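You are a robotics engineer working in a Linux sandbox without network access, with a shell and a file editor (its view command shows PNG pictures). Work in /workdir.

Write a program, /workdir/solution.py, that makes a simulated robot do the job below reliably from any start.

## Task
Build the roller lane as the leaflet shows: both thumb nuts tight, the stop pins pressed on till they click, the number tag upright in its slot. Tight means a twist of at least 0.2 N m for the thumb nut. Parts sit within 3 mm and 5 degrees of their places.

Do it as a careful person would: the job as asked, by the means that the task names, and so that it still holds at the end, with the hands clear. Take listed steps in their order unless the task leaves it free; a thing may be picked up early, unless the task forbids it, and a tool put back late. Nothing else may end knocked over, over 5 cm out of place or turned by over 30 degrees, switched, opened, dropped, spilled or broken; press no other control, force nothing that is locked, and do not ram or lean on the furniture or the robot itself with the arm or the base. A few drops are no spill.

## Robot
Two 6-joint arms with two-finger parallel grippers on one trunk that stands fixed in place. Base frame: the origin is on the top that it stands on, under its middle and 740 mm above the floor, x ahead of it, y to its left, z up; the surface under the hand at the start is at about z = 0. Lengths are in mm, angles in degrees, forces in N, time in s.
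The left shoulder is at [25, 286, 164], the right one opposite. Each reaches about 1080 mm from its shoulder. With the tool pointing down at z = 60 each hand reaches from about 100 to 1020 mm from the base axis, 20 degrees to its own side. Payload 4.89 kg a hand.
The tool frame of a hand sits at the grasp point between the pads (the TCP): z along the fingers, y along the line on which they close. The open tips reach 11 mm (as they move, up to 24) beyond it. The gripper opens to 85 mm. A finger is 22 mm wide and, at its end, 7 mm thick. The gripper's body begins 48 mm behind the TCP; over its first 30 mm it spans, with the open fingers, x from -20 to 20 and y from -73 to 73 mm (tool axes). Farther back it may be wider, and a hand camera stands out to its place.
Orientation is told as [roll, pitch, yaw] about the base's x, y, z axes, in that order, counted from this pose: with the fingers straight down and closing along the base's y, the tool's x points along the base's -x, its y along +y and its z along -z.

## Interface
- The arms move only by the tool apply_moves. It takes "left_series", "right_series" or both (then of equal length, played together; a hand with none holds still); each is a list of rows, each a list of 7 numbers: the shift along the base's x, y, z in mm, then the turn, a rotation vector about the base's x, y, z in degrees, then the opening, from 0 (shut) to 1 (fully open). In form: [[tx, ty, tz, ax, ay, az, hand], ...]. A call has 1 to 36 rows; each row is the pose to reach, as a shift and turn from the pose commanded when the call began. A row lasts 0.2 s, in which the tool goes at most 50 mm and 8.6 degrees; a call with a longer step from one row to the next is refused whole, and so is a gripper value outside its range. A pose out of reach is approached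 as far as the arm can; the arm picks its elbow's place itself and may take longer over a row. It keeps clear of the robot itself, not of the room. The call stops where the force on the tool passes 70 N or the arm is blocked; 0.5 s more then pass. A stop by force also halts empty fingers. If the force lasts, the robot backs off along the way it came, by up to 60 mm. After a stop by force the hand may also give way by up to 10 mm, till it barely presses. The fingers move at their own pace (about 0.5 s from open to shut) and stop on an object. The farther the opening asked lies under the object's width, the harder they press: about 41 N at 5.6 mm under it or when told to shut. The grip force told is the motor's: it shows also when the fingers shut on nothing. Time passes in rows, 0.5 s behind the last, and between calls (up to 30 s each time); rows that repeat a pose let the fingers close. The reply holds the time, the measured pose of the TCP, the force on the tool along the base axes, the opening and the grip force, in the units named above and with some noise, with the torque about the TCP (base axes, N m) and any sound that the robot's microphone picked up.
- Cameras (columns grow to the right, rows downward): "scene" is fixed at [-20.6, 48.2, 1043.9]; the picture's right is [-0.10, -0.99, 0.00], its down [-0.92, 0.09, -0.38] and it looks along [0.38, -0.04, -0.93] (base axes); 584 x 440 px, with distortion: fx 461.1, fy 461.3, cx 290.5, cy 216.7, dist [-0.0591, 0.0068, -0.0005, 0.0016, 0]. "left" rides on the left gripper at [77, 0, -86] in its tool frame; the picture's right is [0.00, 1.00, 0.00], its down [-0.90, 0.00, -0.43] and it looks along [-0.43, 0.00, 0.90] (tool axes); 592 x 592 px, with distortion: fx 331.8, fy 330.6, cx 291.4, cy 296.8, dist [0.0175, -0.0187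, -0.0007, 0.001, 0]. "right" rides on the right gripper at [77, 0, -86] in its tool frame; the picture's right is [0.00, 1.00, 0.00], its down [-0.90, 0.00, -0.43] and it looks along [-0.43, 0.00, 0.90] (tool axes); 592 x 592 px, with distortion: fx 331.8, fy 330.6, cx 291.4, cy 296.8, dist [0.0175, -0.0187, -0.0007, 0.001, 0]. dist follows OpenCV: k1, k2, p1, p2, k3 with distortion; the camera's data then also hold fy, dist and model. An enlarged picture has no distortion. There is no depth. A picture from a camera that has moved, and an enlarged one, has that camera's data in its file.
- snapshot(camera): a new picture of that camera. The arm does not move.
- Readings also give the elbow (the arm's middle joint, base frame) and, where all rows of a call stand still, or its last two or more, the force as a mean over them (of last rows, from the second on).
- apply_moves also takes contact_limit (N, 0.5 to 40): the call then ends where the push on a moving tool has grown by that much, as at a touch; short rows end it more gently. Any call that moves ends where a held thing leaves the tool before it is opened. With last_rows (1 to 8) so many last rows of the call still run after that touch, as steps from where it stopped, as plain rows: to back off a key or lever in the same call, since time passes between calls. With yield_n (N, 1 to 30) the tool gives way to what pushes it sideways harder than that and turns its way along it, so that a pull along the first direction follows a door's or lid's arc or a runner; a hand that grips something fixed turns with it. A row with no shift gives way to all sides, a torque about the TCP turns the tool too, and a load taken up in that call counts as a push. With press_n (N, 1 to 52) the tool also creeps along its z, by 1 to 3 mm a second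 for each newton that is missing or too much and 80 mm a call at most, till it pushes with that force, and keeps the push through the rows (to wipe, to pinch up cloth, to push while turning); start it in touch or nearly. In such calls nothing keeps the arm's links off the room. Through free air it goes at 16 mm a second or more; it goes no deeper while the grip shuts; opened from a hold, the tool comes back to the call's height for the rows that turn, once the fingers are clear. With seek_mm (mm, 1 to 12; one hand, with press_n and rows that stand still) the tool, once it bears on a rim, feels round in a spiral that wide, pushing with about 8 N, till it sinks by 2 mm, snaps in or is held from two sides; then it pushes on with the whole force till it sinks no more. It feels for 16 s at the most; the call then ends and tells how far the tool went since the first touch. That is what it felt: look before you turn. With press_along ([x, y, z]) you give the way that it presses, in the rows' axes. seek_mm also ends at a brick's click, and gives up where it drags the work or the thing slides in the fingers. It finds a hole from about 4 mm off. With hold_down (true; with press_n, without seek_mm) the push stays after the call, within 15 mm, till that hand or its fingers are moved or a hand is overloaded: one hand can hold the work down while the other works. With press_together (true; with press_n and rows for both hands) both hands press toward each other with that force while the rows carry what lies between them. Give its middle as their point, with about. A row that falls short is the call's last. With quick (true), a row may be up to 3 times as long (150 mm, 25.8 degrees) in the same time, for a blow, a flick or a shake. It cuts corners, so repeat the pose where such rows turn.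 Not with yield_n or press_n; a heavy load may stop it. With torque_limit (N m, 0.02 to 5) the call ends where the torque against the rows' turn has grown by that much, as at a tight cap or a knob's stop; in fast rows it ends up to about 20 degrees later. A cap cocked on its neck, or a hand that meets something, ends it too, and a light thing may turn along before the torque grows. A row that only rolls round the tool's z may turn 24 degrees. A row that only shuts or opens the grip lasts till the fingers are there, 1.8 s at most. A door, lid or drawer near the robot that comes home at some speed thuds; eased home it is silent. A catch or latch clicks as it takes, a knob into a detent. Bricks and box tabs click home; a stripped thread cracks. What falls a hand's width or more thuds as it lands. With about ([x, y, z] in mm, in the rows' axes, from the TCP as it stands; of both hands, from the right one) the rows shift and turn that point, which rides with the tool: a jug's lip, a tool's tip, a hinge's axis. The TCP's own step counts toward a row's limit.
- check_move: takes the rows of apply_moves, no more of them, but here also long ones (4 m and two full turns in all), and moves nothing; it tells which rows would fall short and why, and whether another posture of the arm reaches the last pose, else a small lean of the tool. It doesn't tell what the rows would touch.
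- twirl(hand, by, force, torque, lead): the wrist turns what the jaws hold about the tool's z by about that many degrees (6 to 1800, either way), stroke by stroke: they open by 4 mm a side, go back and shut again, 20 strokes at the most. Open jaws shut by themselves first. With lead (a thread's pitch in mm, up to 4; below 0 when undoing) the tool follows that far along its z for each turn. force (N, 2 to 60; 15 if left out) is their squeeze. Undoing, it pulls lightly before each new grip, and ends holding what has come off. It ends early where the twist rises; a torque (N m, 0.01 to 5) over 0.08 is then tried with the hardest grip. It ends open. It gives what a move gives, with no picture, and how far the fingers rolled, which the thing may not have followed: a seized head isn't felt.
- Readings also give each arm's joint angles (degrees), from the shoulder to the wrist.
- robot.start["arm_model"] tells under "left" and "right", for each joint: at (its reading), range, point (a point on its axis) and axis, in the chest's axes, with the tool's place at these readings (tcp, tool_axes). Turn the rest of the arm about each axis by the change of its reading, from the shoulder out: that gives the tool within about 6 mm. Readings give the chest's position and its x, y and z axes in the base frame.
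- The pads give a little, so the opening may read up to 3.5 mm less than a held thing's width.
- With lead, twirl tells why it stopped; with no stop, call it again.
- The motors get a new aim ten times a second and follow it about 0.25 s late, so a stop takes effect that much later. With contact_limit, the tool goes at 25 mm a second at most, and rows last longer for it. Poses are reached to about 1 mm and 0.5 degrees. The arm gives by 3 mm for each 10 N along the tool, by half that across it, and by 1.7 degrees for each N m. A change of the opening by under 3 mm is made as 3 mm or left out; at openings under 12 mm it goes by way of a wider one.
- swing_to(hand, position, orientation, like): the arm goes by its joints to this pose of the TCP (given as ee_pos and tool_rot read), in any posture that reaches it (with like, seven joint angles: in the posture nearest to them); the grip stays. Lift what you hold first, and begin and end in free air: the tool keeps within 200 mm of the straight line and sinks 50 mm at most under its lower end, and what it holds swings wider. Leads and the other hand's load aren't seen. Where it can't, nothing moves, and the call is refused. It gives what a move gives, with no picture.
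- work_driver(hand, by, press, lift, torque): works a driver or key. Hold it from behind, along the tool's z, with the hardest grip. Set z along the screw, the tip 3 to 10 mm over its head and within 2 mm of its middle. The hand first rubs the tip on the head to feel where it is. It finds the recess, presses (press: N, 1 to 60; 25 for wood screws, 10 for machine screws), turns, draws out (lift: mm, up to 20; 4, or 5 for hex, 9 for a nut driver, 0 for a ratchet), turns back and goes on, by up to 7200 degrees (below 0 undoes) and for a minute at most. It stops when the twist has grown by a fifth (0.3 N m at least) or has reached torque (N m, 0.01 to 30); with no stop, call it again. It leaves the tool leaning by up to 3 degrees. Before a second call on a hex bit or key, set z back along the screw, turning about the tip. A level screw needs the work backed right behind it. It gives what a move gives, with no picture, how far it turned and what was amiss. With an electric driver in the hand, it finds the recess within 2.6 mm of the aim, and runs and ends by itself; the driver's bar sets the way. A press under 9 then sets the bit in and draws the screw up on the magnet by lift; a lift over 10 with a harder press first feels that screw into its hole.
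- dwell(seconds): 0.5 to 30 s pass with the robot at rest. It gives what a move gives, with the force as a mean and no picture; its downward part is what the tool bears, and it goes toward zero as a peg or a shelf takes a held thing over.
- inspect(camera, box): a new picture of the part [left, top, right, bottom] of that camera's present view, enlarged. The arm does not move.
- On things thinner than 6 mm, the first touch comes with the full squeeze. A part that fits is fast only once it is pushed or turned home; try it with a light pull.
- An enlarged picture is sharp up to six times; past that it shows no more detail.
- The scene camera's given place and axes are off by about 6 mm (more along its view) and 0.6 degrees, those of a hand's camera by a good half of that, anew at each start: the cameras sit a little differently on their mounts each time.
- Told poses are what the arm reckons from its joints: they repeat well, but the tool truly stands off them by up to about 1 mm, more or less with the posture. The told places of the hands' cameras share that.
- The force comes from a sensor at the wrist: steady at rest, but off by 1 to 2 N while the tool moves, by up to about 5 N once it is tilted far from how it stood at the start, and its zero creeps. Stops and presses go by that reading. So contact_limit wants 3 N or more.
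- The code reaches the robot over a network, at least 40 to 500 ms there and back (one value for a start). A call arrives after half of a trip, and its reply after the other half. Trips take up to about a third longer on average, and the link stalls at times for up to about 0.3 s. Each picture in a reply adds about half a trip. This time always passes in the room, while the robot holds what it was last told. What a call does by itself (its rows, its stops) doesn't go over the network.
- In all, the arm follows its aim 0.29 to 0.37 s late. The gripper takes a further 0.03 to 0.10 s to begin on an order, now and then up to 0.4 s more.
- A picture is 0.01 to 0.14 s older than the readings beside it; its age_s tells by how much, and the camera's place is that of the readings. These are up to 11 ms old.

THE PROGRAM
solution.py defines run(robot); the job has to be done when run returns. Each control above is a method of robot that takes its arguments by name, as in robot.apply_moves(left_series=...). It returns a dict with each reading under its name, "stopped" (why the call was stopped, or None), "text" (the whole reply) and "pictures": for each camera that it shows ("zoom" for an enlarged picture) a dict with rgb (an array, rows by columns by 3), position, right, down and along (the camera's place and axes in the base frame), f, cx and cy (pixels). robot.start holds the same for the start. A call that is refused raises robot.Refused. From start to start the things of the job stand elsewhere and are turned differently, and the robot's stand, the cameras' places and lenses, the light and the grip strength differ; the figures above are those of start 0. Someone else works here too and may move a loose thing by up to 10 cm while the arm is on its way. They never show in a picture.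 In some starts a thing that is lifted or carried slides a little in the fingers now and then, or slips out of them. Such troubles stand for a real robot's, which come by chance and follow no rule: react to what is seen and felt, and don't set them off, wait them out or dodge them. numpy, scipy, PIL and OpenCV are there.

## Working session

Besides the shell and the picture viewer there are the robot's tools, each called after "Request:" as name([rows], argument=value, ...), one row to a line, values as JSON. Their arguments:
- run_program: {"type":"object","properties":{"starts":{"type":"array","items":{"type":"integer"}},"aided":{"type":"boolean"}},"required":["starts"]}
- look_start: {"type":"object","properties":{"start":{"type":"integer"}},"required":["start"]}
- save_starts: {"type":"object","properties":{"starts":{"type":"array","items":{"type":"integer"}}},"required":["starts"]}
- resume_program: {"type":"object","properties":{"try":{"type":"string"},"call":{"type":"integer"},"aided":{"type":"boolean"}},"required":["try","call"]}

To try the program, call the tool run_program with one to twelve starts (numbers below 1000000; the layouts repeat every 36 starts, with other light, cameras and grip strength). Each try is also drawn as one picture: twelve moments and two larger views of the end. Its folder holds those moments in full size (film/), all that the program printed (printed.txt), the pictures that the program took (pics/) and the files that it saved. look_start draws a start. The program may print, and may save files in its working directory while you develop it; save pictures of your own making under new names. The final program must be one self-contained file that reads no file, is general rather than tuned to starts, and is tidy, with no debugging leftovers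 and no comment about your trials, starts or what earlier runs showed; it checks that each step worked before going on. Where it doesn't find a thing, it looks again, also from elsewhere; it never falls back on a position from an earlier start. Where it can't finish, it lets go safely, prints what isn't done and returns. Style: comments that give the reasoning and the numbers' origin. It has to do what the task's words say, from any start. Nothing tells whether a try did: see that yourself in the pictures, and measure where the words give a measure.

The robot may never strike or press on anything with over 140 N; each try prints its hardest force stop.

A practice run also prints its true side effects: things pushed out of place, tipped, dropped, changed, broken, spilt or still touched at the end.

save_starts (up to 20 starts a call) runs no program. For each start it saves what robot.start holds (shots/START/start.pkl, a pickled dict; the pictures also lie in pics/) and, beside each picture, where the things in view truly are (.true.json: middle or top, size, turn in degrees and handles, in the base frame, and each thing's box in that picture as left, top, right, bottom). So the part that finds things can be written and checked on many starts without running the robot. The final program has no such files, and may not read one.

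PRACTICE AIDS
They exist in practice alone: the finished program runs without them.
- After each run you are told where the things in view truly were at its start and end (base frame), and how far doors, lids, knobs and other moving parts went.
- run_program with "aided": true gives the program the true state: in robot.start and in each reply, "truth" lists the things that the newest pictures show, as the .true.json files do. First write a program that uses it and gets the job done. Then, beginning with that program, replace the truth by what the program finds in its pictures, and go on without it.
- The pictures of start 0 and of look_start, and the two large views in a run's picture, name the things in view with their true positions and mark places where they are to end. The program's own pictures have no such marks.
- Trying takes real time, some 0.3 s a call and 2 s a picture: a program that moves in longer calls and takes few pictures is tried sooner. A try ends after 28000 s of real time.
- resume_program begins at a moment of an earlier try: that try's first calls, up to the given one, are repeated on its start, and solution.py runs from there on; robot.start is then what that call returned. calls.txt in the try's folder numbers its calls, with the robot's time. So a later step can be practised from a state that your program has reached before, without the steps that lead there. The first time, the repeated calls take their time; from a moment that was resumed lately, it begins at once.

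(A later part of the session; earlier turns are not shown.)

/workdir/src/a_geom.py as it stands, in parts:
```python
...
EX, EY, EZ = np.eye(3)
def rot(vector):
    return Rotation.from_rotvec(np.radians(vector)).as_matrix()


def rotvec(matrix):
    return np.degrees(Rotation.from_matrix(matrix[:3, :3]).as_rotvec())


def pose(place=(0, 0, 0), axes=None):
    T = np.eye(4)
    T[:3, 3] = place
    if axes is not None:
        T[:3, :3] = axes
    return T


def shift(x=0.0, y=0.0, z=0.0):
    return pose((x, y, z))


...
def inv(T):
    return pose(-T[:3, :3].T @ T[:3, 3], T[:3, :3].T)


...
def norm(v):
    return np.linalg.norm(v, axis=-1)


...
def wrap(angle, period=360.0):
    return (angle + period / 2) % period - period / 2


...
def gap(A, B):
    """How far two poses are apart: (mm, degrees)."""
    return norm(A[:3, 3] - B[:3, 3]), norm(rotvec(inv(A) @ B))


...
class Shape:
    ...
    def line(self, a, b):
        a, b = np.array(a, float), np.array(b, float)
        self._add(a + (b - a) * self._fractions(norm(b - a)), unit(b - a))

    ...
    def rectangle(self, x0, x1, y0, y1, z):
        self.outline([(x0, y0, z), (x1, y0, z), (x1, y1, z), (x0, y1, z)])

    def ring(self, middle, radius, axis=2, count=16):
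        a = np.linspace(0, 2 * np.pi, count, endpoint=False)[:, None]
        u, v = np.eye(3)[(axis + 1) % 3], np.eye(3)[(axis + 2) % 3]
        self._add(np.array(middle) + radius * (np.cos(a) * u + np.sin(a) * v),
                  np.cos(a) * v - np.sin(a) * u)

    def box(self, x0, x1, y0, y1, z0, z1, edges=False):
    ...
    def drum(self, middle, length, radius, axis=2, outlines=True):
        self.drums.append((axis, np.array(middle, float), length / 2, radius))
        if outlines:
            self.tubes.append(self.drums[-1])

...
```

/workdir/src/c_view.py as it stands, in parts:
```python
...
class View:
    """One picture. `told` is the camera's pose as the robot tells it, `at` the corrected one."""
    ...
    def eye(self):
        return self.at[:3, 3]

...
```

```bash
cd /workdir; cat dev/an4.py dev/fitdims.py dev/mont.py; cat shots/0/pics/000_scene.true.json | python3 -c "
import json,sys
d=json.load(sys.stdin)
print(type(d))
print(json.dumps(d)[:5000])"
```

```text
import pickle,re,collections
exec(open('base0.py').read()); exec(open('kin0.py').read())
C=pickle.load(open('../runs/008_start0/chk.pkl','rb'))
def segd(a0,a1,b0,b1):
    t=np.linspace(0,1,41)[:,None]; P=a0+(a1-a0)*t; d=b1-b0
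    s=np.clip((P-b0)@d/max(d@d,1e-9),0,1); return np.linalg.norm(P-b0-s[:,None]*d,axis=1).min()
def caps(h,q,op):
    p,R,k=fk(h,q); S,E,W1,W,lat,n=[k[i] for i in 'S E W1 W lat n'.split()]; Z=np.array([0,0,1.])
    t=lambda *a:p+R@np.array(a,float); w=op*42.5; tip=24-(57-np.sqrt(57**2-(w-6)**2))
    c=dict(base=(S-164*Z,S+20*Z,60),sh=(S+38*lat,S+158*lat,60),up=(S+138*lat,E+138*lat,50),elb=(E+27*lat,E+147*lat,55),fore=(E+7*lat,W1+7*lat,38),
      w1=(W1-13*lat,W1+127*lat,40),w2=(W-110*n,W+10*n,40),w3=(t(0,0,-262),t(0,0,-110),40),cam=(t(82,0,-100),t(82,0,-100),18),box=(t(-44,0,-100),t(-44,0,-102),20))
    for g in (-1,1):
        c['link%d'%g]=(t(0,g*55,-75),t(0,g*(w+20),tip-50),16); c['fin%d'%g]=(t(0,g*(w+7),tip-45),t(0,g*(w+7),tip-8),11)
    return c
cnt=collections.Counter(); B=[]
for c in C:
    m=re.search(r'row 1: (.*?); short by ([\d.]+) mm and ([\d.]+)',c['text'])
    cnt[m.group(1) if m else c['text']]+=1
    if not m or 'meet' not in m.group(1): continue
    f=1-float(m.group(2))/np.linalg.norm(c['p']-c['p0'])
    p=c['p0']+f*(c['p']-c['p0']); Q=Rot.from_rotvec(f*Rot.from_matrix(c['Q']@c['Q0'].T).as_rotvec()).as_matrix()@c['Q0']
    q=ik(c['h'],p,Q)
    if q is None: continue
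    B.append(dict(c,why=m.group(1),q=q,pb=p,Qb=Q,f=f))
if __name__=='__main__':
  print(cnt)
  G=collections.defaultdict(list)
  for b in B:
    A=caps(b['h'],b['q'],b['op']); o='left' if b['h']=='right' else 'right'; O=caps(o,b['other'],1)
    if 'other' in b['why']: d={(i,j):segd(*A[i][:2],*O[j][:2])-A[i][2]-O[j][2] for i in A for j in O}
    elif np.hypot(*b['pb'][:2])>230 and np.hypot(b['pb'][0]-60,b['pb'][1]+420*SIDE[b['h']])<330:
        d={(i,j):segd(*A[i][:2],*A[j][:2])-A[i][2]-A[j][2] for i in list(A)[5:] for j in ('base','sh','up')}
    else:
        P=dict(foot=(np.array([0,0,0.]),np.array([0,0,30.]),42),pole=(np.array([0,0,70.]),np.array([-165,0,780.]),15),top=(np.array([-165,0,780.]),np.array([-165,0,1100.]),15))
        d={(i,j):segd(*A[i][:2],*P[j][:2])-A[i][2]-P[j][2] for i in list(A) for j in P}
    k=min(d,key=d.get); G[(b['why'][14:],k)].append(round(d[k]))
  for k in sorted(G): print(k,sorted(G[k]))
import pickle,sys
exec(open('../src/a_geom.py').read()); exec(open('../src/c_view.py').read())
from scipy.optimize import least_squares
L=pickle.load(open('../runs/005_start0/log.pkl','rb'))
D=dict(wz=40,wi=57,wo=71,x0=-140,x1=150,dx=-205,dz=31,fz=7,pitch=46,nt=5.25,nb=3.3,nz=31,px=92,py=64,pz=48,pr=1.5,sz=66,sr=2.3,qx=-158.5,qy=25,qz=60,qr=2,kx=21,ky=29,kz=11,kw=3,tx=-194,tw=4.4,ty=21)
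def frame(d):
    d=type('D',(),d); s=Shape(4); s._fractions=lambda l:(np.arange(5)[:,None]+.5)/5
    xs=[(k-2.5)*d.pitch for k in range(6)]
    for g in (-1,1):
        ends=[d.x0]+[x+e for x in xs for e in (-d.nt,d.nt)]+[d.x1]
        for a,b in zip(ends[::2],ends[1::2]):
            s.rectangle(a,b,g*d.wi,g*d.wo,d.wz); s.box(a,b,g*d.wi,g*d.wo,0,d.wz)
        s.box(d.x0,d.x1,g*d.wi,g*d.wo,0,d.nz)
        for x in xs:
            for y in (d.wi,d.wo): s.line((x-2,g*y,d.nz),(x+2,g*y,d.nz))
        for k in range(5): s.line((-130+k*55,g*d.wi,d.fz),(-80+k*55,g*d.wi,d.fz))
        for x in (-d.px,d.px): s.ring((x,g*d.py,d.pz),d.pr)
        s.ring((0,g*d.py,d.sz),d.sr); s.ring((d.qx,g*d.qy,d.qz),d.qr)
        s.line((d.dx,g*d.ty,d.dz),(d.x0,g*d.ty,d.dz)) if 0 else None
        s.line((g*d.kx,-d.ky,d.kz),(g*d.kx,d.ky,d.kz)); s.line((g*(d.kx-d.kw),-d.ky+4,d.kz),(g*(d.kx-d.kw),d.ky-4,d.kz))
        for e in (-1,1): s.line((g*10,e*d.ky,d.kz),(g*20,e*d.ky,d.kz)); s.line((g*10,e*(d.ky-d.kw),d.kz),(g*17,e*(d.ky-d.kw),d.kz))
        s.line((d.tx+g*d.tw,-20,d.dz),(d.tx+g*d.tw,20,d.dz)); s.line((d.tx-3,g*d.ty,d.dz),(d.tx+3,g*d.ty,d.dz))
    s.rectangle(d.dx,d.x0,-d.wo,d.wo,d.dz); s.box(d.dx,d.x0,-d.wo,d.wo,0,d.dz)
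    s.line((d.x1,-d.wi,d.fz),(d.x1,d.wi,d.fz))
    return s
G=Shape(1)
for g in (-1,1): G.box(-16,16,g*38,g*75,-60,16)
G.box(-40,40,-80,80,-150,-45)
idx=list(range(1,16,2))+[16,17,18,19]
views=[View(L[i],blockers=[(G,pose(*L[i]['cmd']))]) for i in idx]
keys=list(D); nv=len(views)
def unpack(p): return flat(p[0],p[1],p[2],p[3]),nudge(p[4:10]),dict(zip(keys,p[11:11+len(keys)])),p[11+len(keys):].reshape(nv,6)
c=flat(250,-63,0,-88)@shift(27.5)
p=np.r_[c[0,3],c[1,3],0,-88,np.zeros(6),0,[D[k] for k in keys],np.zeros(nv*6)]
p0=p.copy()
f0=[v.focal.copy() for v in views]
# coarse mount offset by grid search on the summed edge strength
S=frame(D); best=(0,)
T=unpack(p)[0]
pre=[v.visible_edges(S,T) for v in views]
for d in itertools.product(np.arange(-8,8.1,1),np.arange(-8,8.1,1),np.arange(-2,8.1,2)):
    sc=0
    for v,(pt,px,n) in list(zip(views,pre))[::2]:
        v.at=v.told@shift(*d); e=v.edge_strength(v.project(apply(T,pt[::3]))[None],n[None,::3],2.5); sc+=(e/(e+.3)).sum()
    if sc>best[0]: best=(sc,d)
print(best); p[4:7]=best[1]
for it,reach in enumerate((3,3,2,2,1.5,1,1,.7,.6,.6)):
    T,M,d,nu=unpack(p); S=frame(d); ms=[]
    for v,n,f in zip(views,nu,f0):
        v.at=v.told@M@nudge(n); v.focal=f*(1+p[10]/100)
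        pt,px,nr,w,pm=v.match(S,T,reach)
        ids=np.array([np.argmin(norm(S.points-q)) for q in pt]); ms.append((ids,px,nr,w,pm))
    def res(p):
        T,M,d,nu=unpack(p); P=apply(T,frame(d).points); out=[]
        for v,n,f,(ids,px,nr,w,pm) in zip(views,nu,f0,ms):
            v.focal=f*(1+p[10]/100)
            r=((v.lens(apply(inv(v.told@M@nudge(n)),P[ids]))-px)*nr).sum(1)/pm/(reach/4)
            out.append(np.sqrt(w)*np.sign(r)*np.sqrt(np.log1p(r*r)))
        dp=(p-p0)[11:11+len(keys)]/(0.3 if it<2 else 3)
        return np.concatenate(out+[(nu/[.15,.15,.15,.02,.02,.02]).ravel(),dp,[(d['x1']-d['dx']-355)*30,(d['wo']-71)*30,(d['sz']-66)*30,p[2]/3,p[10]/.3]])
    r=least_squares(res,p,max_nfev=4); p=r.x; print(it,r.cost,p[:11].round(2))
T,M,d,nu=unpack(p); print({k:round(float(v),2) for k,v in d.items()}); print(nu.round(2))
pickle.dump((T,M,d,nu,idx),open('dims.pkl','wb'))
from mont import mont
ims=[]
for v,n in list(zip(views,nu))[3:]:
    v.at=v.told@M@nudge(n); im=v.rgb.copy()
    for q in v.visible_edges(frame(d),T)[1]: im[int(round(q[1])),int(round(q[0]))]=(255,0,0)
    ims.append(im)
mont(ims[5:],2,'../tmp/m0.png')
import cv2,numpy as np,pickle,sys
def mont(ims,cols,out,scale=1.0,labels=None):
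    H=max(i.shape[0] for i in ims);W=max(i.shape[1] for i in ims)
    t=[]
    for k,i in enumerate(ims):
        b=np.zeros((H,W,3),np.uint8); b[:i.shape[0],:i.shape[1]]=i if i.ndim==3 else i[...,None]
        if scale!=1: b=cv2.resize(b,None,fx=scale,fy=scale,interpolation=cv2.INTER_AREA)
        if labels is not None: cv2.putText(b,str(labels[k]),(4,18),0,0.6,(255,255,0),1,cv2.LINE_AA)
        t.append(b)
    while len(t)%cols: t.append(t[0]*0)
    cv2.imwrite(out,np.vstack([np.hstack(t[r:r+cols]) for r in range(0,len(t),cols)])[...,::-1])
if __name__=='__main__':
    L=pickle.load(open(sys.argv[1],'rb')); idx=eval(sys.argv[2]); cols=int(sys.argv[3])
    mont([L[i]['rgb'] for i in idx],cols,'/workdir/tmp/m0.png',float(sys.argv[4]) if len(sys.argv)>4 else 1,[f"{i} {L[i].get('tag','')}" for i in idx])
<class 'dict'>
{"time_s": 0.0, "things": [{"name": "lane frame", "centre": [250.0, -63.0, 33.0], "size": [355.0, 142.0, 66.0], "yaw": -88.0, "tilt": 0, "foot_top_z": [0.0, 66.0], "box": [245, 229, 409, 314]}, {"name": "tag reader", "centre": [83.0, 128.0, 8.0], "size": [34.0, 50.0, 15.0], "yaw": -38.0, "tilt": 0, "foot_top_z": [0.0, 15.0], "box": [235, 341, 263, 367]}, {"name": "lane roller", "centre": [245.0, -309.0, 24.0], "size": [22.0, 138.0, 22.0], "yaw": -63.0, "tilt": 15, "foot_top_z": [10.0, 37.0], "box": [411, 238, 450, 287]}, {"name": "brake roller", "centre": [320.0, -459.0, 24.0], "size": [22.0, 138.0, 22.0], "yaw": -63.0, "tilt": 15, "foot_top_z": [10.0, 37.0], "box": [465, 203, 494, 245]}, {"name": "lane roller", "centre": [264.0, -346.0, 24.0], "size": [22.0, 138.0, 22.0], "yaw": -63.0, "tilt": 15, "foot_top_z": [10.0, 37.0], "box": [425, 229, 463, 277]}, {"name": "lane roller", "centre": [283.0, -384.0, 24.0], "size": [22.0, 138.0, 22.0], "yaw": -63.0, "tilt":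 15, "foot_top_z": [10.0, 37.0], "box": [438, 220, 478, 268]}, {"name": "lane roller", "centre": [301.0, -421.0, 24.0], "size": [22.0, 138.0, 22.0], "yaw": -63.0, "tilt": 15, "foot_top_z": [10.0, 37.0], "box": [452, 212, 491, 258]}, {"name": "lane roller", "centre": [339.0, -496.0, 24.0], "size": [22.0, 138.0, 22.0], "yaw": -63.0, "tilt": 15, "foot_top_z": [10.0, 37.0], "box": [478, 195, 497, 221]}, {"name": "guide rail", "centre": [376.0, 35.0, 7.0], "size": [260.0, 14.0, 14.0], "yaw": -90.0, "tilt": 0, "foot_top_z": [0.0, 14.0], "box": [225, 218, 331, 236]}, {"name": "guide rail", "centre": [411.0, -3.0, 7.0], "size": [260.0, 14.0, 14.0], "yaw": -90.0, "tilt": 0, "foot_top_z": [0.0, 14.0], "box": [239, 203, 345, 221]}, {"name": "stop bar", "centre": [454.0, 244.0, 6.0], "size": [22.0, 100.0, 12.0], "yaw": -116.0, "tilt": 0, "foot_top_z": [0.0, 12.0], "box": [179, 187, 205, 226]}, {"name": "number tag", "centre": [267.0, 175.0, 24.0], "size": [40.0, 4.0, 36.0], "yaw": -2.0, "tilt": 0, "foot_top_z": [6.0, 42.0], "box": [220, 264, 223, 284]}, {"name": "thumb nut", "centre": [407.0, 333.0, 9.0], "size": [26.0, 26.0, 17.0], "yaw": -124.0, "tilt": 0, "foot_top_z": [0.0, 17.0], "box": [150, 221, 162, 232]}, {"name": "stop pin", "centre": [232.0, 303.0, 11.0], "size": [16.0, 16.0, 22.0], "yaw": 123.0, "tilt": 0, "foot_top_z": [0.0, 22.0], "box": [164, 291, 173, 301]}, {"name": "thumb nut", "centre": [341.0, 269.0, 9.0], "size": [26.0, 26.0, 17.0], "yaw": 39.0, "tilt": 0, "foot_top_z": [0.0, 17.0], "box": [176, 244, 189, 256]}, {"name": "stop pin", "centre": [334.0, 167.0, 11.0], "size": [16.0, 16.0, 22.0], "yaw": 50.0, "tilt": 0, "foot_top_z": [0.0, 22.0], "box": [221, 244, 228, 252]}]}
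```

View /workdir/start0/pics/000_scene.png

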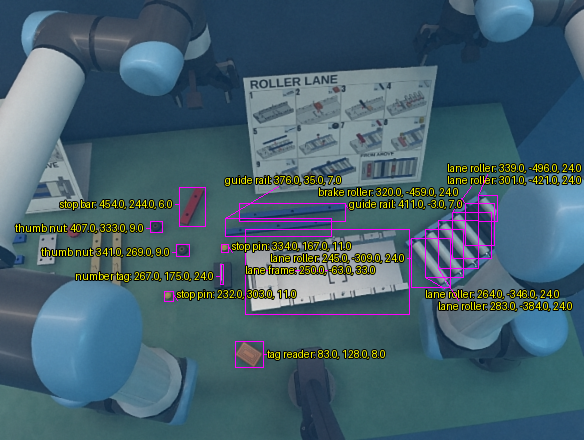

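```bash
cd /workdir/dev; cat > t0.py <<'E'
import pickle,json,glob
exec(open('../src/a_geom.py').read())
R0=np.diag([-1.,1,-1])
M=[];tilts={}
for s in range(36):
    st=pickle.load(open(f'../shots/{s}/start.pkl','rb'))
    for h in('left','right'):
        p=st['pictures'][h]; T=pose(st[h+'_ee_pos'],Rotation.from_euler('xyz',st[h+'_tool_rot'],degrees=True).as_matrix()@R0)
        C=inv(T)@pose(p['position'],np.array([p['right'],p['down'],p['along']]).T); M.append([*C[:3,3],*C[:3,2],p['f'],p['rgb'].shape[0]])
    for f in glob.glob(f'../shots/{s}/pics/*.true.json'):
        for t in json.load(open(f))['things']: tilts.setdefault(t['name'],set()).add((t.get('tilt'),tuple(t['size']),t['centre'][2]))
M=np.array(M); print(M.min(0).round(2),M.max(0).round(2))
for k,v in tilts.items(): print(k,sorted(v,key=str)[:6],len(v))
print(json.dumps(st['arm_model']['left'])[:900]); print({k:v for k,v in p.items() if k!='rgb'})
E
python3 t0.py
```

```text
[ 7.446e+01 -1.430e+00 -8.680e+01 -4.300e-01 -0.000e+00  9.000e-01
  3.318e+02  5.920e+02] [ 7.820e+01  1.400e+00 -8.343e+01 -4.300e-01  0.000e+00  9.000e-01
  3.318e+02  5.920e+02]
lane frame [(0, (355.0, 142.0, 66.0), 33.0)] 1
tag reader [(0, (34.0, 50.0, 15.0), 8.0)] 1
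lane roller [(15, (22.0, 138.0, 22.0), 24.0)] 1
brake roller [(15, (22.0, 138.0, 22.0), 24.0)] 1
guide rail [(0, (260.0, 14.0, 14.0), 7.0)] 1
stop bar [(0, (22.0, 100.0, 12.0), 6.0)] 1
number tag [(0, (40.0, 4.0, 36.0), 24.0)] 1
thumb nut [(0, (26.0, 26.0, 17.0), 9.0)] 1
stop pin [(0, (16.0, 16.0, 22.0), 11.0)] 1
leaflet [(0, (420.0, 193.0, 265.0), 133.0)] 1
tag holder [(0, (40.0, 60.0, 20.0), 10.0)] 1
roller holder [(0, (250.0, 142.0, 28.0), 14.0)] 1
{"at": [-12.75, -9.92, 0.0, 112.05, 102.11, 89.98, -12.8], "range": [[-170.0, 170.0], [-95.0, 112.0], [0.0, 0.0], [2.0, 164.0], [-66.0, 273.0], [-170.0, 170.0], [-175.0, 175.0]], "point": [[60.0, 420.0, 0.0], [90.4, 285.4, 0.0], [90.4, 285.4, 0.0], [-9.9, 397.0, 418.7], [363.9, 481.6, 336.3], [391.9, 357.7, 336.3], [489.5, 379.7, 236.3]], "axis": [[0.0, 0.0, -1.0], [-0.2206, 0.9754, 0.0], [0.0, 0.0, 0.0], [-0.2206, 0.9754, 0.0], [0.2206, -0.9754, 0.0], [0.9754, 0.2206, -0.0003], [0.0002, 0.0004, 1.0]], "slides": [false, false, false, false, false, false, false], "tcp": [489.4, 379.7, 94.3], "tool_axes": [[-1.0, 0.001, 0.0002], [0.001, 1.0, -0.0004], [-0.0002, -0.0004, -1.0]]}
{'position': array([483.9, -25.3, 346.5]), 'right': array([-2.e-04,  1.e+00, -2.e-04]), 'down': array([9.025e-01, 4.000e-04, 4.307e-01]), 'along': array([ 4.307e-01, -1.000e-04, -9.025e-01]), 'f': 331.8, 'cx': 291.4, 'cy': 296.8, 'fy': 330.6, 'dist': array([ 0.0175, -0.0187, -0.0007,  0.001 ,  0.    ]), 'model': 'radial', 'age_s': 0.037}
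```

```bash
cd /workdir; cat > src/b_parts.py <<'E'
# ----------------------------------------------------------------------------------------------
# The kit, as measured in close pictures. A part's own axes: z up as it sits in the lane, the
# fingers close along x, and y is its long side. The frame's: origin on the table midway between
# the studs, x from the deck toward the open end.
# ----------------------------------------------------------------------------------------------

NOTCHES = (-115, -69, -23, 23, 69, 115)
TRAY_SLOTS = (-105, -63, -21, 21, 63, 105)
SIDES = (-1, 1)


def frame_shape():
    s = Shape(7)
    for g in SIDES:
        ends = [-140] + [x + e for x in NOTCHES for e in (-5.4, 5.4)] + [150]
        for a, b in zip(ends[::2], ends[1::2]):
            s.rectangle(a, b, g * 57, g * 71, 40)
        s.box(-140, 150, g * 57, g * 71, 0, 40)
        s.line((-140, g * 57, 7), (150, g * 57, 7))
        s.line((-205, g * 71, 0), (150, g * 71, 0))
        for x, y, top, radius, tip in ((-92, 64, 49, 2.5, 1.3), (92, 64, 49, 2.5, 1.3),
                                       (0, 64, 66, 3, 2), (-158, 26, 56, 3, 1.8)):
            s.ring((x, g * y, top), tip, count=6)
            s.drum((x, g * y, (top + 30) / 2), top - 30, radius, outlines=False)
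        s.line((g * 21, -29, 13), (g * 21, 29, 13))
        s.line((-194 + g * 4.5, -20, 30), (-194 + g * 4.5, 20, 30))
        s.box(g * 18, g * 21, -29, 29, 7, 13)
        s.line((150, g * 71, 0), (150, g * 71, 40))
        s.line((-205, g * 71, 0), (-205, g * 71, 30))
    s.rectangle(-205, -140, -71, 71, 30)
    s.line((150, -57, 7), (150, 57, 7))
    s.line((-205, -71, 0), (-205, 71, 0))
    s.box(-205, -140, -71, 71, 0, 30)
    s.box(-140, 150, -57, 57, 0, 7)
    return s


def reader_shape():
    s = Shape(3)
    s.box(-17, 17, -25, 25, 0, 15, edges=True)
    for x, y in ((12, 20), (8.5, 16.5), (5, 13)):  # the printed coil
        s.rectangle(-x, x, -y, y, 15)
    return s


def roller_shape():
    s = Shape(4)
    s.drum((0, 0, 0), 106, 11, axis=1)
    s.drum((0, 0, 0), 110, 9, axis=1, outlines=False)
    for g in SIDES:
        s.drum((0, g * 62, 0), 14, 3, axis=1)
        s.ring((0, g * 55, 0), 9, axis=1)
        s.ring((0, g * 69, 0), 2.8, axis=1, count=8)
    return s


def holed_bar_shape(width, length, height, holes):
    s = Shape(length / 30)
    s.box(-width / 2, width / 2, -length / 2, length / 2, 0, height, edges=True)
    for y, radius in holes:
        s.ring((0, y, height), radius)
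    return s


def tag_shape():
    s = Shape(3)
    s.box(-2, 2, -20, 20, 0, 36, edges=True)
    return s


def nut_shape():
    s = Shape(3)
    s.drum((0, 0, 8.5), 17, 12.6)
    s.ring((0, 0, 0), 12.6, count=36)
    s.ring((0, 0, 17), 11.9, count=36)
    s.ring((0, 0, 17), 3.2)
    return s


def pin_shape():
    s = Shape(2)
    s.drum((0, 0, 9.5), 19, 8)
    s.drum((0, 0, 20.5), 3, 4.5, outlines=False)
    s.ring((0, 0, 0), 8, count=24)
    s.ring((0, 0, 19), 8, count=24)
    s.ring((0, 0, 22), 4.5)
    return s


def tray_shape():
    s = Shape(8)
    for g in SIDES:
        s.box(-125, 125, g * 58, g * 71, 0, 28, edges=True)
    s.box(-125, 125, -58, 58, 0, 6)
    return s


def tag_holder_shape():
    s = Shape(4)
    for g in SIDES:
        s.box(g * 2.5, g * 30, -20, 20, 0, 20, edges=True)
    return s


FRAME, TRAY, TAG_HOLDER = frame_shape(), tray_shape(), tag_holder_shape()
E
cat > src/d_arm.py <<'E'
# ----------------------------------------------------------------------------------------------
# The arms: kinematics, the room that they take up, and moves.
# ----------------------------------------------------------------------------------------------

DOWN = np.diag([-1.0, 1.0, -1.0])  # the tool's axes at roll = pitch = yaw = 0
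WIDEST = 85.0

# From robot.start["arm_model"]: upper arm, forearm, the wrist's two offsets, wrist to TCP. The
# joint ranges are the told ones less a few degrees; the fifth joint's is kept off the wrist's
# singular ends, and the elbow's off the stretched arm.
UPPER, FORE, ASIDE, AHEAD, HAND = 425.0, 392.0, 134.0, 100.0, 242.0
JOINT_LOW = np.array([-167, -92, 14, -63, 20, -171])
JOINT_HIGH = np.array([167, 109, 161, 200, 160, 171])
PARKED = np.array([-165.0, -10, 70, 60, 90, 0])  # high up and behind, out of the other arm's way

# The camera post between the arms, as rods (two ends and a radius): foot, bracket and pole.
POST = [((0, 0, 0), (0, 0, 30), 42), ((-100, -18, 96), (58, -18, 96), 14), ((-100, 18, 96), (58, 18, 96), 14),
        ((0, 0, 70), (-165, 0, 780), 15), ((-165, 0, 780), (-165, 0, 1100), 15)]


def tip_depth(opening):
    """How far the fingertips reach beyond the TCP: they swing on links 57 mm long."""
    return 24 - (57 - np.sqrt(57 ** 2 - (opening / 2 - 6) ** 2))


def hand_balls(opening):
    """Balls (x, y, z, radius, in tool axes) that cover the fingers, the gripper and its camera."""
    w, tip = opening / 2, tip_depth(opening)
    balls = [(0, 0, z, 40) for z in (-125, -165, -205, -245)]
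    balls += [(0, 0, -70, 23), (-42, 0, -102, 24), (48, 0, -108, 18), (82, 0, -100, 25)]
    for g in SIDES:
        balls += [(x, g * (w + 3.5), tip - z, 3.5) for x in (-7.5, 0, 7.5) for z in (3.5, 12, 24)]
        balls += [(x, g * (w + 8), tip - z, 6) for x in (-5, 5) for z in (13, 24, 35)]
        balls += [(0, g * (w + 19), tip - 52, 15), (0, g * 28, -72, 23), (0, g * 55, -75, 19)]
    return np.array(balls, float)


def rod_distance(points, a, b):
    """Distance of points from the line piece a to b."""
    along = b - a
    t = np.clip(((points - a) * along).sum(-1) / (along * along).sum(-1), 0, 1)
    return norm(points - a - t[..., None] * along)


def straight(A, B, step=40.0, swing=7.5):
    """Poses on the straight way from A to B, within what a row may do (50 mm, 8.6 degrees)."""
    mm, degrees = gap(A, B)
    count = int(max(1, np.ceil(mm / step), np.ceil(degrees / swing)))
    whole = rotvec(B[:3, :3] @ A[:3, :3].T)
    return [pose(A[:3, 3] + (B[:3, 3] - A[:3, 3]) * k / count, rot(whole * k / count) @ A[:3, :3])
            for k in range(1, count + 1)]


def raised(T, height):
    return shift(z=height) @ T


class Arm:
    def __init__(self, robot, name):
        self.robot, self.name = robot, name
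        self.side = -1 if name == "left" else 1
        self.shoulder = np.array(robot.start["arm_model"][name]["point"][0]) + robot.start["chest position"]
        self.read(robot.start)
        self.aim = self.at  # the pose last commanded, from which rows count
        self.asked = min(self.opening, WIDEST)
        self.camera = inv(self.at) @ View(robot.start["pictures"][name]).told
        self.mount_error = np.eye(4)
        self.calibrated = False

    def read(self, reply):
        def value(key):
            return np.array(reply[f"{self.name}_{key}"], float)

        self.at = pose(value("ee_pos"), Rotation.from_euler("xyz", value("tool_rot"), degrees=True).as_matrix() @ DOWN)
        self.q = np.delete(value("joint angles"), 2)  # the third reading is no joint
        self.force, self.torque = value("wrist_force"), value("ft_torque")
        self.opening = float(value("opening"))
        self.stopped, self.text = reply.get("stopped"), reply.get("text", "")

    def links(self, q):
        """For rows of joint angles: the tool poses, and the links as rods from the base outward."""
        q1, q2, q3, q4, q5, q6 = np.radians(np.atleast_2d(q)).T[..., None]
        out = np.cos(self.side * q1) * EX + np.sin(self.side * q1) * EY
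        aside = self.side * np.cross(EZ, out)

        def leaning(angle):
            return np.sin(angle) * out + np.cos(angle) * EZ

        shoulder = self.shoulder + 0 * out
        elbow = shoulder + UPPER * leaning(q2)
        wrist = elbow + FORE * leaning(q2 + q3)
        ahead = leaning(q2 + q3 - q4 + np.pi / 2)
        flange = wrist + ASIDE * aside + AHEAD * ahead
        z = leaning(q2 + q3 - q4 + np.pi) * np.sin(q5) + aside * np.cos(q5)
        x = -ahead * np.cos(q6) - self.side * np.cross(z, ahead) * np.sin(q6)
        tools = np.tile(np.eye(4), (len(z), 1, 1))
        tools[:, :3] = np.stack([x, np.cross(z, x), z, flange + HAND * z], -1)
        rods = [(shoulder * (1, 1, 0), shoulder + 20 * EZ, 60),
                (shoulder + 38 * aside, shoulder + 158 * aside, 60),
                (shoulder + 138 * aside, elbow + 138 * aside, 50),
                (elbow + 27 * aside, elbow + 147 * aside, 55),
                (elbow + 7 * aside, wrist + 7 * aside, 38),
                (wrist - 13 * aside, wrist + 127 * aside, 40),
                (flange - 110 * ahead, flange + 10 * ahead, 40)]
        return tools, rods

    def joints(self, tools):
        """Joint angles (elbow up) for tool poses; rows of NaN where the arm can't take them."""
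        tools = np.reshape(tools, (-1, 4, 4))
        x, z = tools[:, :3, 0], tools[:, :3, 2]
        d = tools[:, :3, 3] - HAND * z - self.shoulder
        with np.errstate(invalid="ignore"):
            bearing = np.arctan2(d[:, 1], d[:, 0]) - self.side * np.arcsin(ASIDE / norm(d[:, :2]))
            out = np.cos(bearing)[:, None] * EX + np.sin(bearing)[:, None] * EY
            lean = np.arctan2(-(z * out).sum(1), -z[:, 2])
            ahead = np.cos(lean)[:, None] * out - np.sin(lean)[:, None] * EZ
            far, high = ((d - AHEAD * ahead) * out).sum(1), (d - AHEAD * ahead)[:, 2]
            q3 = np.arccos((far ** 2 + high ** 2 - UPPER ** 2 - FORE ** 2) / (2 * UPPER * FORE))
            q2 = np.arctan2(far, high) - np.arctan2(FORE * np.sin(q3), UPPER + FORE * np.cos(q3))
            q5 = np.arccos(self.side * (z * np.cross(EZ, out)).sum(1))
            q6 = np.arctan2(-self.side * (z * np.cross(ahead, x)).sum(1), -(ahead * x).sum(1))
            q = np.degrees(np.c_[self.side * bearing, q2, q3, q2 + q3 - lean, q5, q6])
            q[:, 0] = wrap(q[:, 0])
            q[~((q > JOINT_LOW) & (q < JOINT_HIGH)).all(1)] = np.nan
        return q

    def send(self, poses, opening=None, **limits):
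        """One call through these poses. True if the tool got to the last one unhindered."""
        if opening is not None:
            self.asked = float(np.clip(opening, 0, WIDEST))
        rows = [[*map(float, T[:3, 3] - self.aim[:3, 3]), *map(float, rotvec(T[:3, :3] @ self.aim[:3, :3].T)),
                 self.asked / WIDEST] for T in poses]
        self.read(self.robot.apply_moves(**{self.name + "_series": rows}, **limits))
        mm, degrees = gap(self.at, poses[-1])
        arrived = not self.stopped and mm < 4 and degrees < 2
        # After a stop or a row that fell short, the robot counts on from where the tool is.
        self.aim = poses[-1] if arrived else self.at
        return arrived

    def follow(self, poses, opening=None, **limits):
        # 20 rows turn by less than half a turn, so that a rotation vector still tells the way.
        return all(self.send(poses[k:k + 20], opening, **limits) for k in range(0, len(poses), 20))

    def go(self, T, opening=None, step=40.0, **limits):
        return self.follow(straight(self.aim, T, step) + [T], opening, **limits)

    def swing(self, postures):
        """Through these joint postures, as rows that are each as long as a row may be."""
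        fine = self.links(sweep([self.q] + list(postures), 0.5))[0]
        rows = [self.aim]
        for T, following in zip(fine, fine[1:]):
            mm, degrees = gap(rows[-1], following)
            if mm > 42 or degrees > 7.5:
                rows.append(T)
        return self.follow(rows[1:] + [fine[-1]] * 2)

    def grip(self, opening):
        self.send([self.aim], opening)
        self.send([self.aim] * 2)


def sweep(postures, step):
    """Joint angles on the way through these postures, at most step degrees apart."""
    legs = [np.linspace(a, b, int(np.abs(b - a).max() / step) + 2) for a, b in zip(postures, postures[1:])]
    return np.vstack(legs)


def tool_axes(yaw, pitch=0.0):
    return rot((0, 0, yaw)) @ rot((0, pitch, 0)) @ DOWN
E
cat > dev/e6.py <<'E'
import pickle
def run(robot):
    L,R=Arm(robot,'left'),Arm(robot,'right')
    log=[]
    for a in (L,R):
        T=a.at.copy(); T[2,3]=460; a.go(T,opening=0)
    def park(a):
        mid=PARKED.copy(); mid[0]=a.q[0]
        if not a.swing([mid,PARKED]): print('park failed',a.name,a.q,a.stopped)
    def look(a,target,dist,yaw,pitch):
        Q=tool_axes(yaw,pitch); C=pose(axes=Q)@a.camera
        T=pose(np.array(target)-dist*C[:3,2]-C[:3,3],Q)
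        q=a.joints(T)[0]
        if np.isnan(q).any(): print('no ik',target); return
        way=[q]
        if a.q[0]<-150: way=[np.r_[q[0],PARKED[1:]],q]
        if not a.swing(way): print('short',a.name,target,a.at[:3,3],T[:3,3],a.stopped)
        r=robot.snapshot(camera=a.name); a.read(r)
        p=dict(r['pictures'][a.name]); p.update(hand=a.name,tool=a.at,q=(L.q,R.q),opening=a.opening,truth=r.get('truth'),tag=f'{a.name}{target}'); log.append(p)
    park(L)
    look(R,(330,-560,0),520,0,25); look(R,(330,-330,0),540,-90,25); look(R,(300,-40,0),540,90,10)
    park(R)
    look(L,(230,400,0),540,-160,20); look(L,(330,250,0),520,0,25); look(L,(250,0,0),540,-90,10)
    st={k:v for k,v in robot.start.items()}
    pickle.dump(log,open('log.pkl','wb')); pickle.dump(st,open('start.pkl','wb'))
E
cat src/a_geom.py src/b_parts.py src/c_view.py src/d_arm.py dev/e6.py > solution.py
```

```text
(no output)
```

Request:
run_program(starts=[0,7], aided=true)

```text
start 0: the program crashed; ended at 16 s after 6 calls; force stops 0; side effects: none; picture: runs/010_start0/film.png
truly, at the start (base frame, mm): lane frame middle [250.0, -63.0, 33.0], turned -88.0 degrees; tag reader middle [83.0, 128.0, 8.0], turned -38.0 degrees; lane roller middle [245.0, -309.0, 24.0], turned -63.0 degrees; brake roller middle [320.0, -459.0, 24.0], turned -63.0 degrees; lane roller middle [264.0, -346.0, 24.0], turned -63.0 degrees; lane roller middle [283.0, -384.0, 24.0], turned -63.0 degrees; lane roller middle [301.0, -421.0, 24.0], turned -63.0 degrees; lane roller middle [339.0, -496.0, 24.0], turned -63.0 degrees; guide rail middle [376.0, 35.0, 7.0], turned -90.0 degrees; guide rail middle [411.0, -3.0, 7.0], turned -90.0 degrees; stop bar middle [454.0, 244.0, 6.0],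 turned -116.0 degrees; number tag middle [267.0, 175.0, 24.0], turned -2.0 degrees; thumb nut middle [407.0, 333.0, 9.0], turned -124.0 degrees; stop pin middle [232.0, 303.0, 11.0], turned 123.0 degrees; thumb nut middle [341.0, 269.0, 9.0], turned 39.0 degrees; stop pin middle [334.0, 167.0, 11.0], turned 50.0 degrees
truly, at the end (base frame, mm): lane frame middle [250.0, -63.0, 33.0], turned -88.0 degrees; tag reader middle [83.0, 128.0, 8.0], turned -38.0 degrees; lane roller middle [245.0, -309.0, 24.0], turned -63.0 degrees; brake roller middle [320.0, -459.0, 24.0], turned -63.0 degrees; lane roller middle [264.0, -346.0, 24.0], turned -63.0 degrees; lane roller middle [283.0, -384.0, 24.0], turned -63.0 degrees; lane roller middle [301.0, -421.0, 24.0], turned -63.0 degrees; lane roller middle [339.0, -496.0, 24.0], turned -63.0 degrees; guide rail middle [376.0, 35.0, 7.0], turned -90.0 degrees; guide rail middle [411.0, -3.0, 7.0], turned -90.0 degrees; stop bar middle [454.0, 244.0, 6.0], turned -116.0 degrees; number tag middle [267.0, 175.0, 24.0], turned -2.0 degrees; thumb nut middle [407.0, 333.0, 9.0], turned -124.0 degrees; stop pin middle [232.0, 303.0, 11.0], turned 123.0 degrees; thumb nut middle [341.0, 269.0, 9.0], turned 39.0 degrees; stop pin middle [334.0, 167.0, 11.0], turned 50.0 degrees
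Traceback (most recent call last):
  File "solution.py", line 577, in run
    look(R,(330,-560,0),520,0,25); look(R,(330,-330,0),540,-90,25); look(R,(300,-40,0),540,90,10)
    ~~~~^^^^^^^^^^^^^^^^^^^^^^^^^
  File "solution.py", line 574, in look
    r=robot.snapshot(camera=a.name); a.read(r)
                                     ~~~~~~^^^
  File "solution.py", line 461, in read
    self.at = pose(value("ee_pos"), Rotation.from_euler("xyz", value("tool_rot"), degrees=True).as_matrix() @ DOWN)
                   ~~~~~^^^^^^^^^^
  File "solution.py", line 459, in value
    return np.array(reply[f"{self.name}_{key}"], float)
                    ~~~~~^^^^^^^^^^^^^^^^^^^^^^
KeyError: 'right_ee_pos'

start 7: the program crashed; ended at 15 s after 6 calls; force stops 0; side effects: none; picture: runs/010_start7/film.png
truly, at the start (base frame, mm): lane frame middle [327.0, 95.0, 33.0], turned -89.0 degrees; tag reader middle [335.0, 483.0, 8.0], turned 170.0 degrees; lane roller middle [280.0, -210.0, 24.0], turned -60.0 degrees; brake roller middle [364.0, -356.0, 24.0], turned -60.0 degrees; lane roller middle [301.0, -247.0, 24.0], turned -60.0 degrees; lane roller middle [322.0, -283.0, 24.0], turned -60.0 degrees; lane roller middle [343.0, -320.0, 24.0], turned -60.0 degrees; lane roller middle [385.0, -392.0, 24.0], turned -60.0 degrees; guide rail middle [500.0, 367.0, 7.0], turned -91.0 degrees; guide rail middle [472.0, 31.0, 7.0], turned 90.0 degrees; stop bar middle [410.0, 368.0, 6.0], turned -88.0 degrees; number tag middle [308.0, 356.0, 24.0], turned 21.0 degrees; thumb nut middle [125.0, 145.0, 9.0], turned -58.0 degrees; stop pin middle [472.0, 194.0, 11.0], turned -23.0 degrees; thumb nut middle [111.0, 258.0, 9.0], turned 4.0 degrees; stop pin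 middle [398.0, 509.0, 11.0], turned -53.0 degrees
truly, at the end (base frame, mm): lane frame middle [327.0, 95.0, 33.0], turned -89.0 degrees; tag reader middle [335.0, 483.0, 8.0], turned 170.0 degrees; lane roller middle [280.0, -210.0, 24.0], turned -60.0 degrees; brake roller middle [364.0, -356.0, 24.0], turned -60.0 degrees; lane roller middle [301.0, -247.0, 24.0], turned -60.0 degrees; lane roller middle [322.0, -283.0, 24.0], turned -60.0 degrees; lane roller middle [343.0, -320.0, 24.0], turned -60.0 degrees; lane roller middle [385.0, -392.0, 24.0], turned -60.0 degrees; guide rail middle [500.0, 367.0, 7.0], turned -91.0 degrees; guide rail middle [472.0, 31.0, 7.0], turned 90.0 degrees; stop bar middle [410.0, 368.0, 6.0], turned -88.0 degrees; number tag middle [308.0, 356.0, 24.0], turned 21.0 degrees; thumb nut middle [125.0, 145.0, 9.0], turned -58.0 degrees; stop pin middle [472.0, 194.0, 11.0], turned -23.0 degrees; thumb nut middle [111.0, 258.0, 9.0], turned 4.0 degrees; stop pin middle [398.0, 509.0, 11.0], turned -53.0 degrees
Traceback (most recent call last):
  File "solution.py", line 577, in run
    look(R,(330,-560,0),520,0,25); look(R,(330,-330,0),540,-90,25); look(R,(300,-40,0),540,90,10)
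    ~~~~^^^^^^^^^^^^^^^^^^^^^^^^^
  File "solution.py", line 574, in look
    r=robot.snapshot(camera=a.name); a.read(r)
                                     ~~~~~~^^^
  File "solution.py", line 461, in read
    self.at = pose(value("ee_pos"), Rotation.from_euler("xyz", value("tool_rot"), degrees=True).as_matrix() @ DOWN)
                   ~~~~~^^^^^^^^^^
  File "solution.py", line 459, in value
    return np.array(reply[f"{self.name}_{key}"], float)
                    ~~~~~^^^^^^^^^^^^^^^^^^^^^^
KeyError: 'right_ee_pos'
```

```bash
cd /workdir; ls runs
```

```text
003_start0
004_start0
005_start0
006_start0
007_start0
008_start0
009_start0
009_start1
010_start0
010_start7
```

```bash
cd /workdir; sed -i 's/r=robot.snapshot(camera=a.name); a.read(r)/r=robot.snapshot(camera=a.name)/' dev/e6.py; cat src/a_geom.py src/b_parts.py src/c_view.py src/d_arm.py dev/e6.py > solution.py
```

```text
(no output)
```

Request:
run_program(starts=[7], aided=true)

```text
start 7: the program ran to its end; ended at 49 s after 19 calls; force stops 0; side effects: none; picture: runs/011_start7/film.png
truly, at the start (base frame, mm): lane frame middle [327.0, 95.0, 33.0], turned -89.0 degrees; tag reader middle [335.0, 483.0, 8.0], turned 170.0 degrees; lane roller middle [280.0, -210.0, 24.0], turned -60.0 degrees; brake roller middle [364.0, -356.0, 24.0], turned -60.0 degrees; lane roller middle [301.0, -247.0, 24.0], turned -60.0 degrees; lane roller middle [322.0, -283.0, 24.0], turned -60.0 degrees; lane roller middle [343.0, -320.0, 24.0], turned -60.0 degrees; lane roller middle [385.0, -392.0, 24.0], turned -60.0 degrees; guide rail middle [500.0, 367.0, 7.0], turned -91.0 degrees; guide rail middle [472.0, 31.0, 7.0], turned 90.0 degrees; stop bar middle [410.0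, 368.0, 6.0], turned -88.0 degrees; number tag middle [308.0, 356.0, 24.0], turned 21.0 degrees; thumb nut middle [125.0, 145.0, 9.0], turned -58.0 degrees; stop pin middle [472.0, 194.0, 11.0], turned -23.0 degrees; thumb nut middle [111.0, 258.0, 9.0], turned 4.0 degrees; stop pin middle [398.0, 509.0, 11.0], turned -53.0 degrees
truly, at the end (base frame, mm): lane frame middle [327.0, 95.0, 33.0], turned -89.0 degrees; tag reader middle [335.0, 483.0, 8.0], turned 170.0 degrees; lane roller middle [280.0, -210.0, 24.0], turned -60.0 degrees; brake roller middle [364.0, -356.0, 24.0], turned -60.0 degrees; lane roller middle [385.0, -392.0, 24.0], turned -60.0 degrees; guide rail middle [500.0, 367.0, 7.0], turned -91.0 degrees; guide rail middle [472.0, 31.0, 7.0], turned 90.0 degrees; stop bar middle [410.0, 368.0, 6.0], turned -88.0 degrees; number tag middle [308.0, 356.0, 24.0], turned 21.0 degrees; thumb nut middle [125.0, 145.0, 9.0], turned -58.0 degrees; stop pin middle [472.0, 194.0, 11.0], turned -23.0 degrees; thumb nut middle [111.0, 258.0, 9.0], turned 4.0 degrees; stop pin middle [398.0, 509.0, 11.0], turned -53.0 degrees
no ik (230, 400, 0)
```

```bash
cd /workdir; python3 dev/mont.py runs/011_start7/log.pkl "range(6)" 3 0.9; python3 -c "
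import pickle
L=pickle.load(open('runs/011_start7/log.pkl','rb')); print([t['name'] for t in L[2]['truth']] if isinstance(L[2]['truth'],list) else str(L[2]['truth'])[:600])"
```

```text
['lane frame', 'tag reader', 'lane roller', 'brake roller', 'lane roller', 'lane roller', 'lane roller', 'lane roller', 'guide rail', 'guide rail', 'stop bar', 'number tag', 'thumb nut', 'stop pin', 'thumb nut', 'stop pin']Traceback (most recent call last):
  File "/workdir/dev/mont.py", line 14, in <module>
    mont([L[i]['rgb'] for i in idx],cols,'/workdir/tmp/m0.png',float(sys.argv[4]) if len(sys.argv)>4 else 1,[f"{i} {L[i].get('tag','')}" for i in idx])
          ~^^^
IndexError: list index out of range
```

View /workdir/tmp/m0.png

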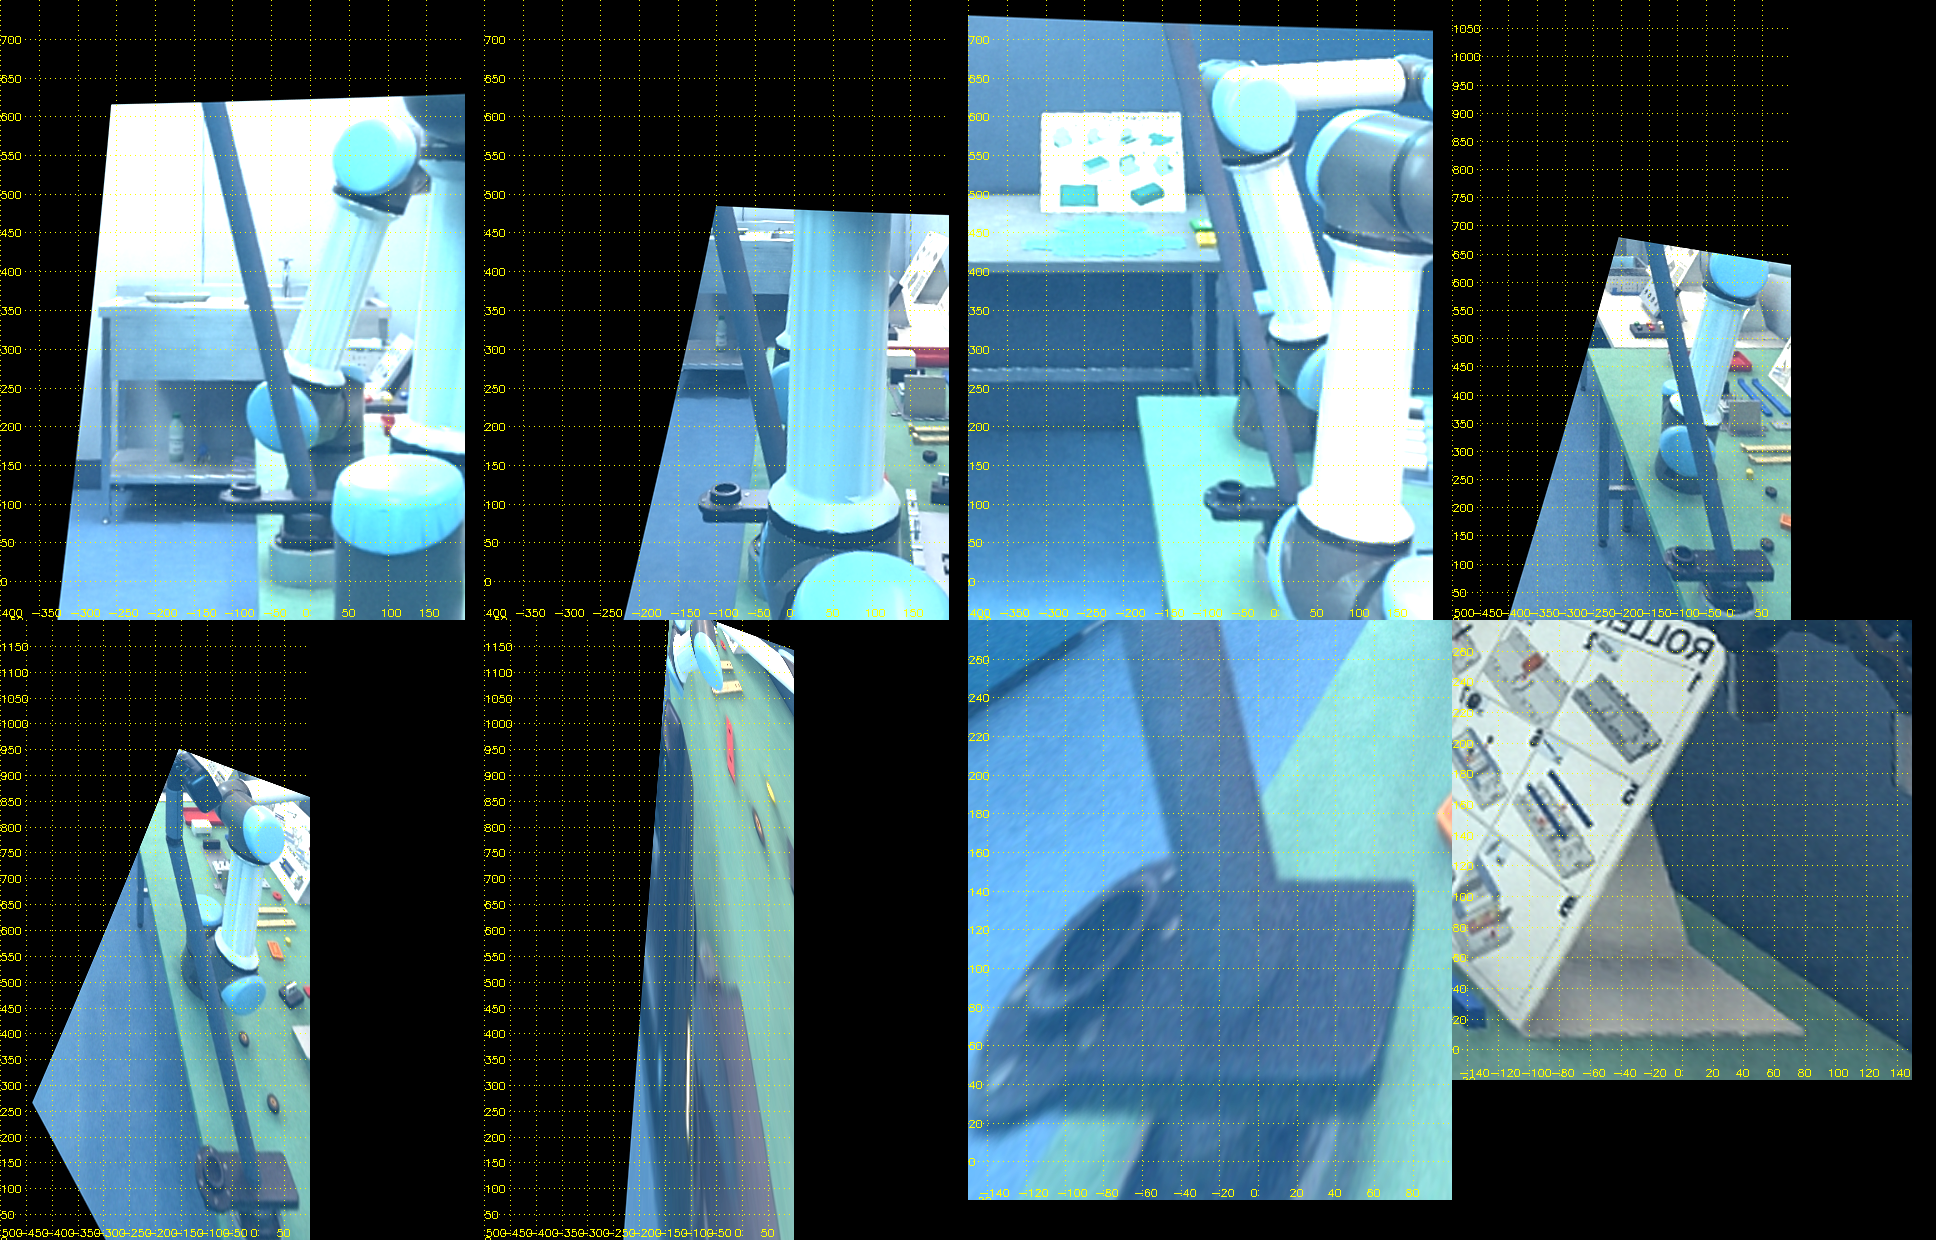

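```bash
cd /workdir; python3 dev/mont.py runs/011_start7/log.pkl "range(5)" 3 0.9
```

```text
(no output)
```

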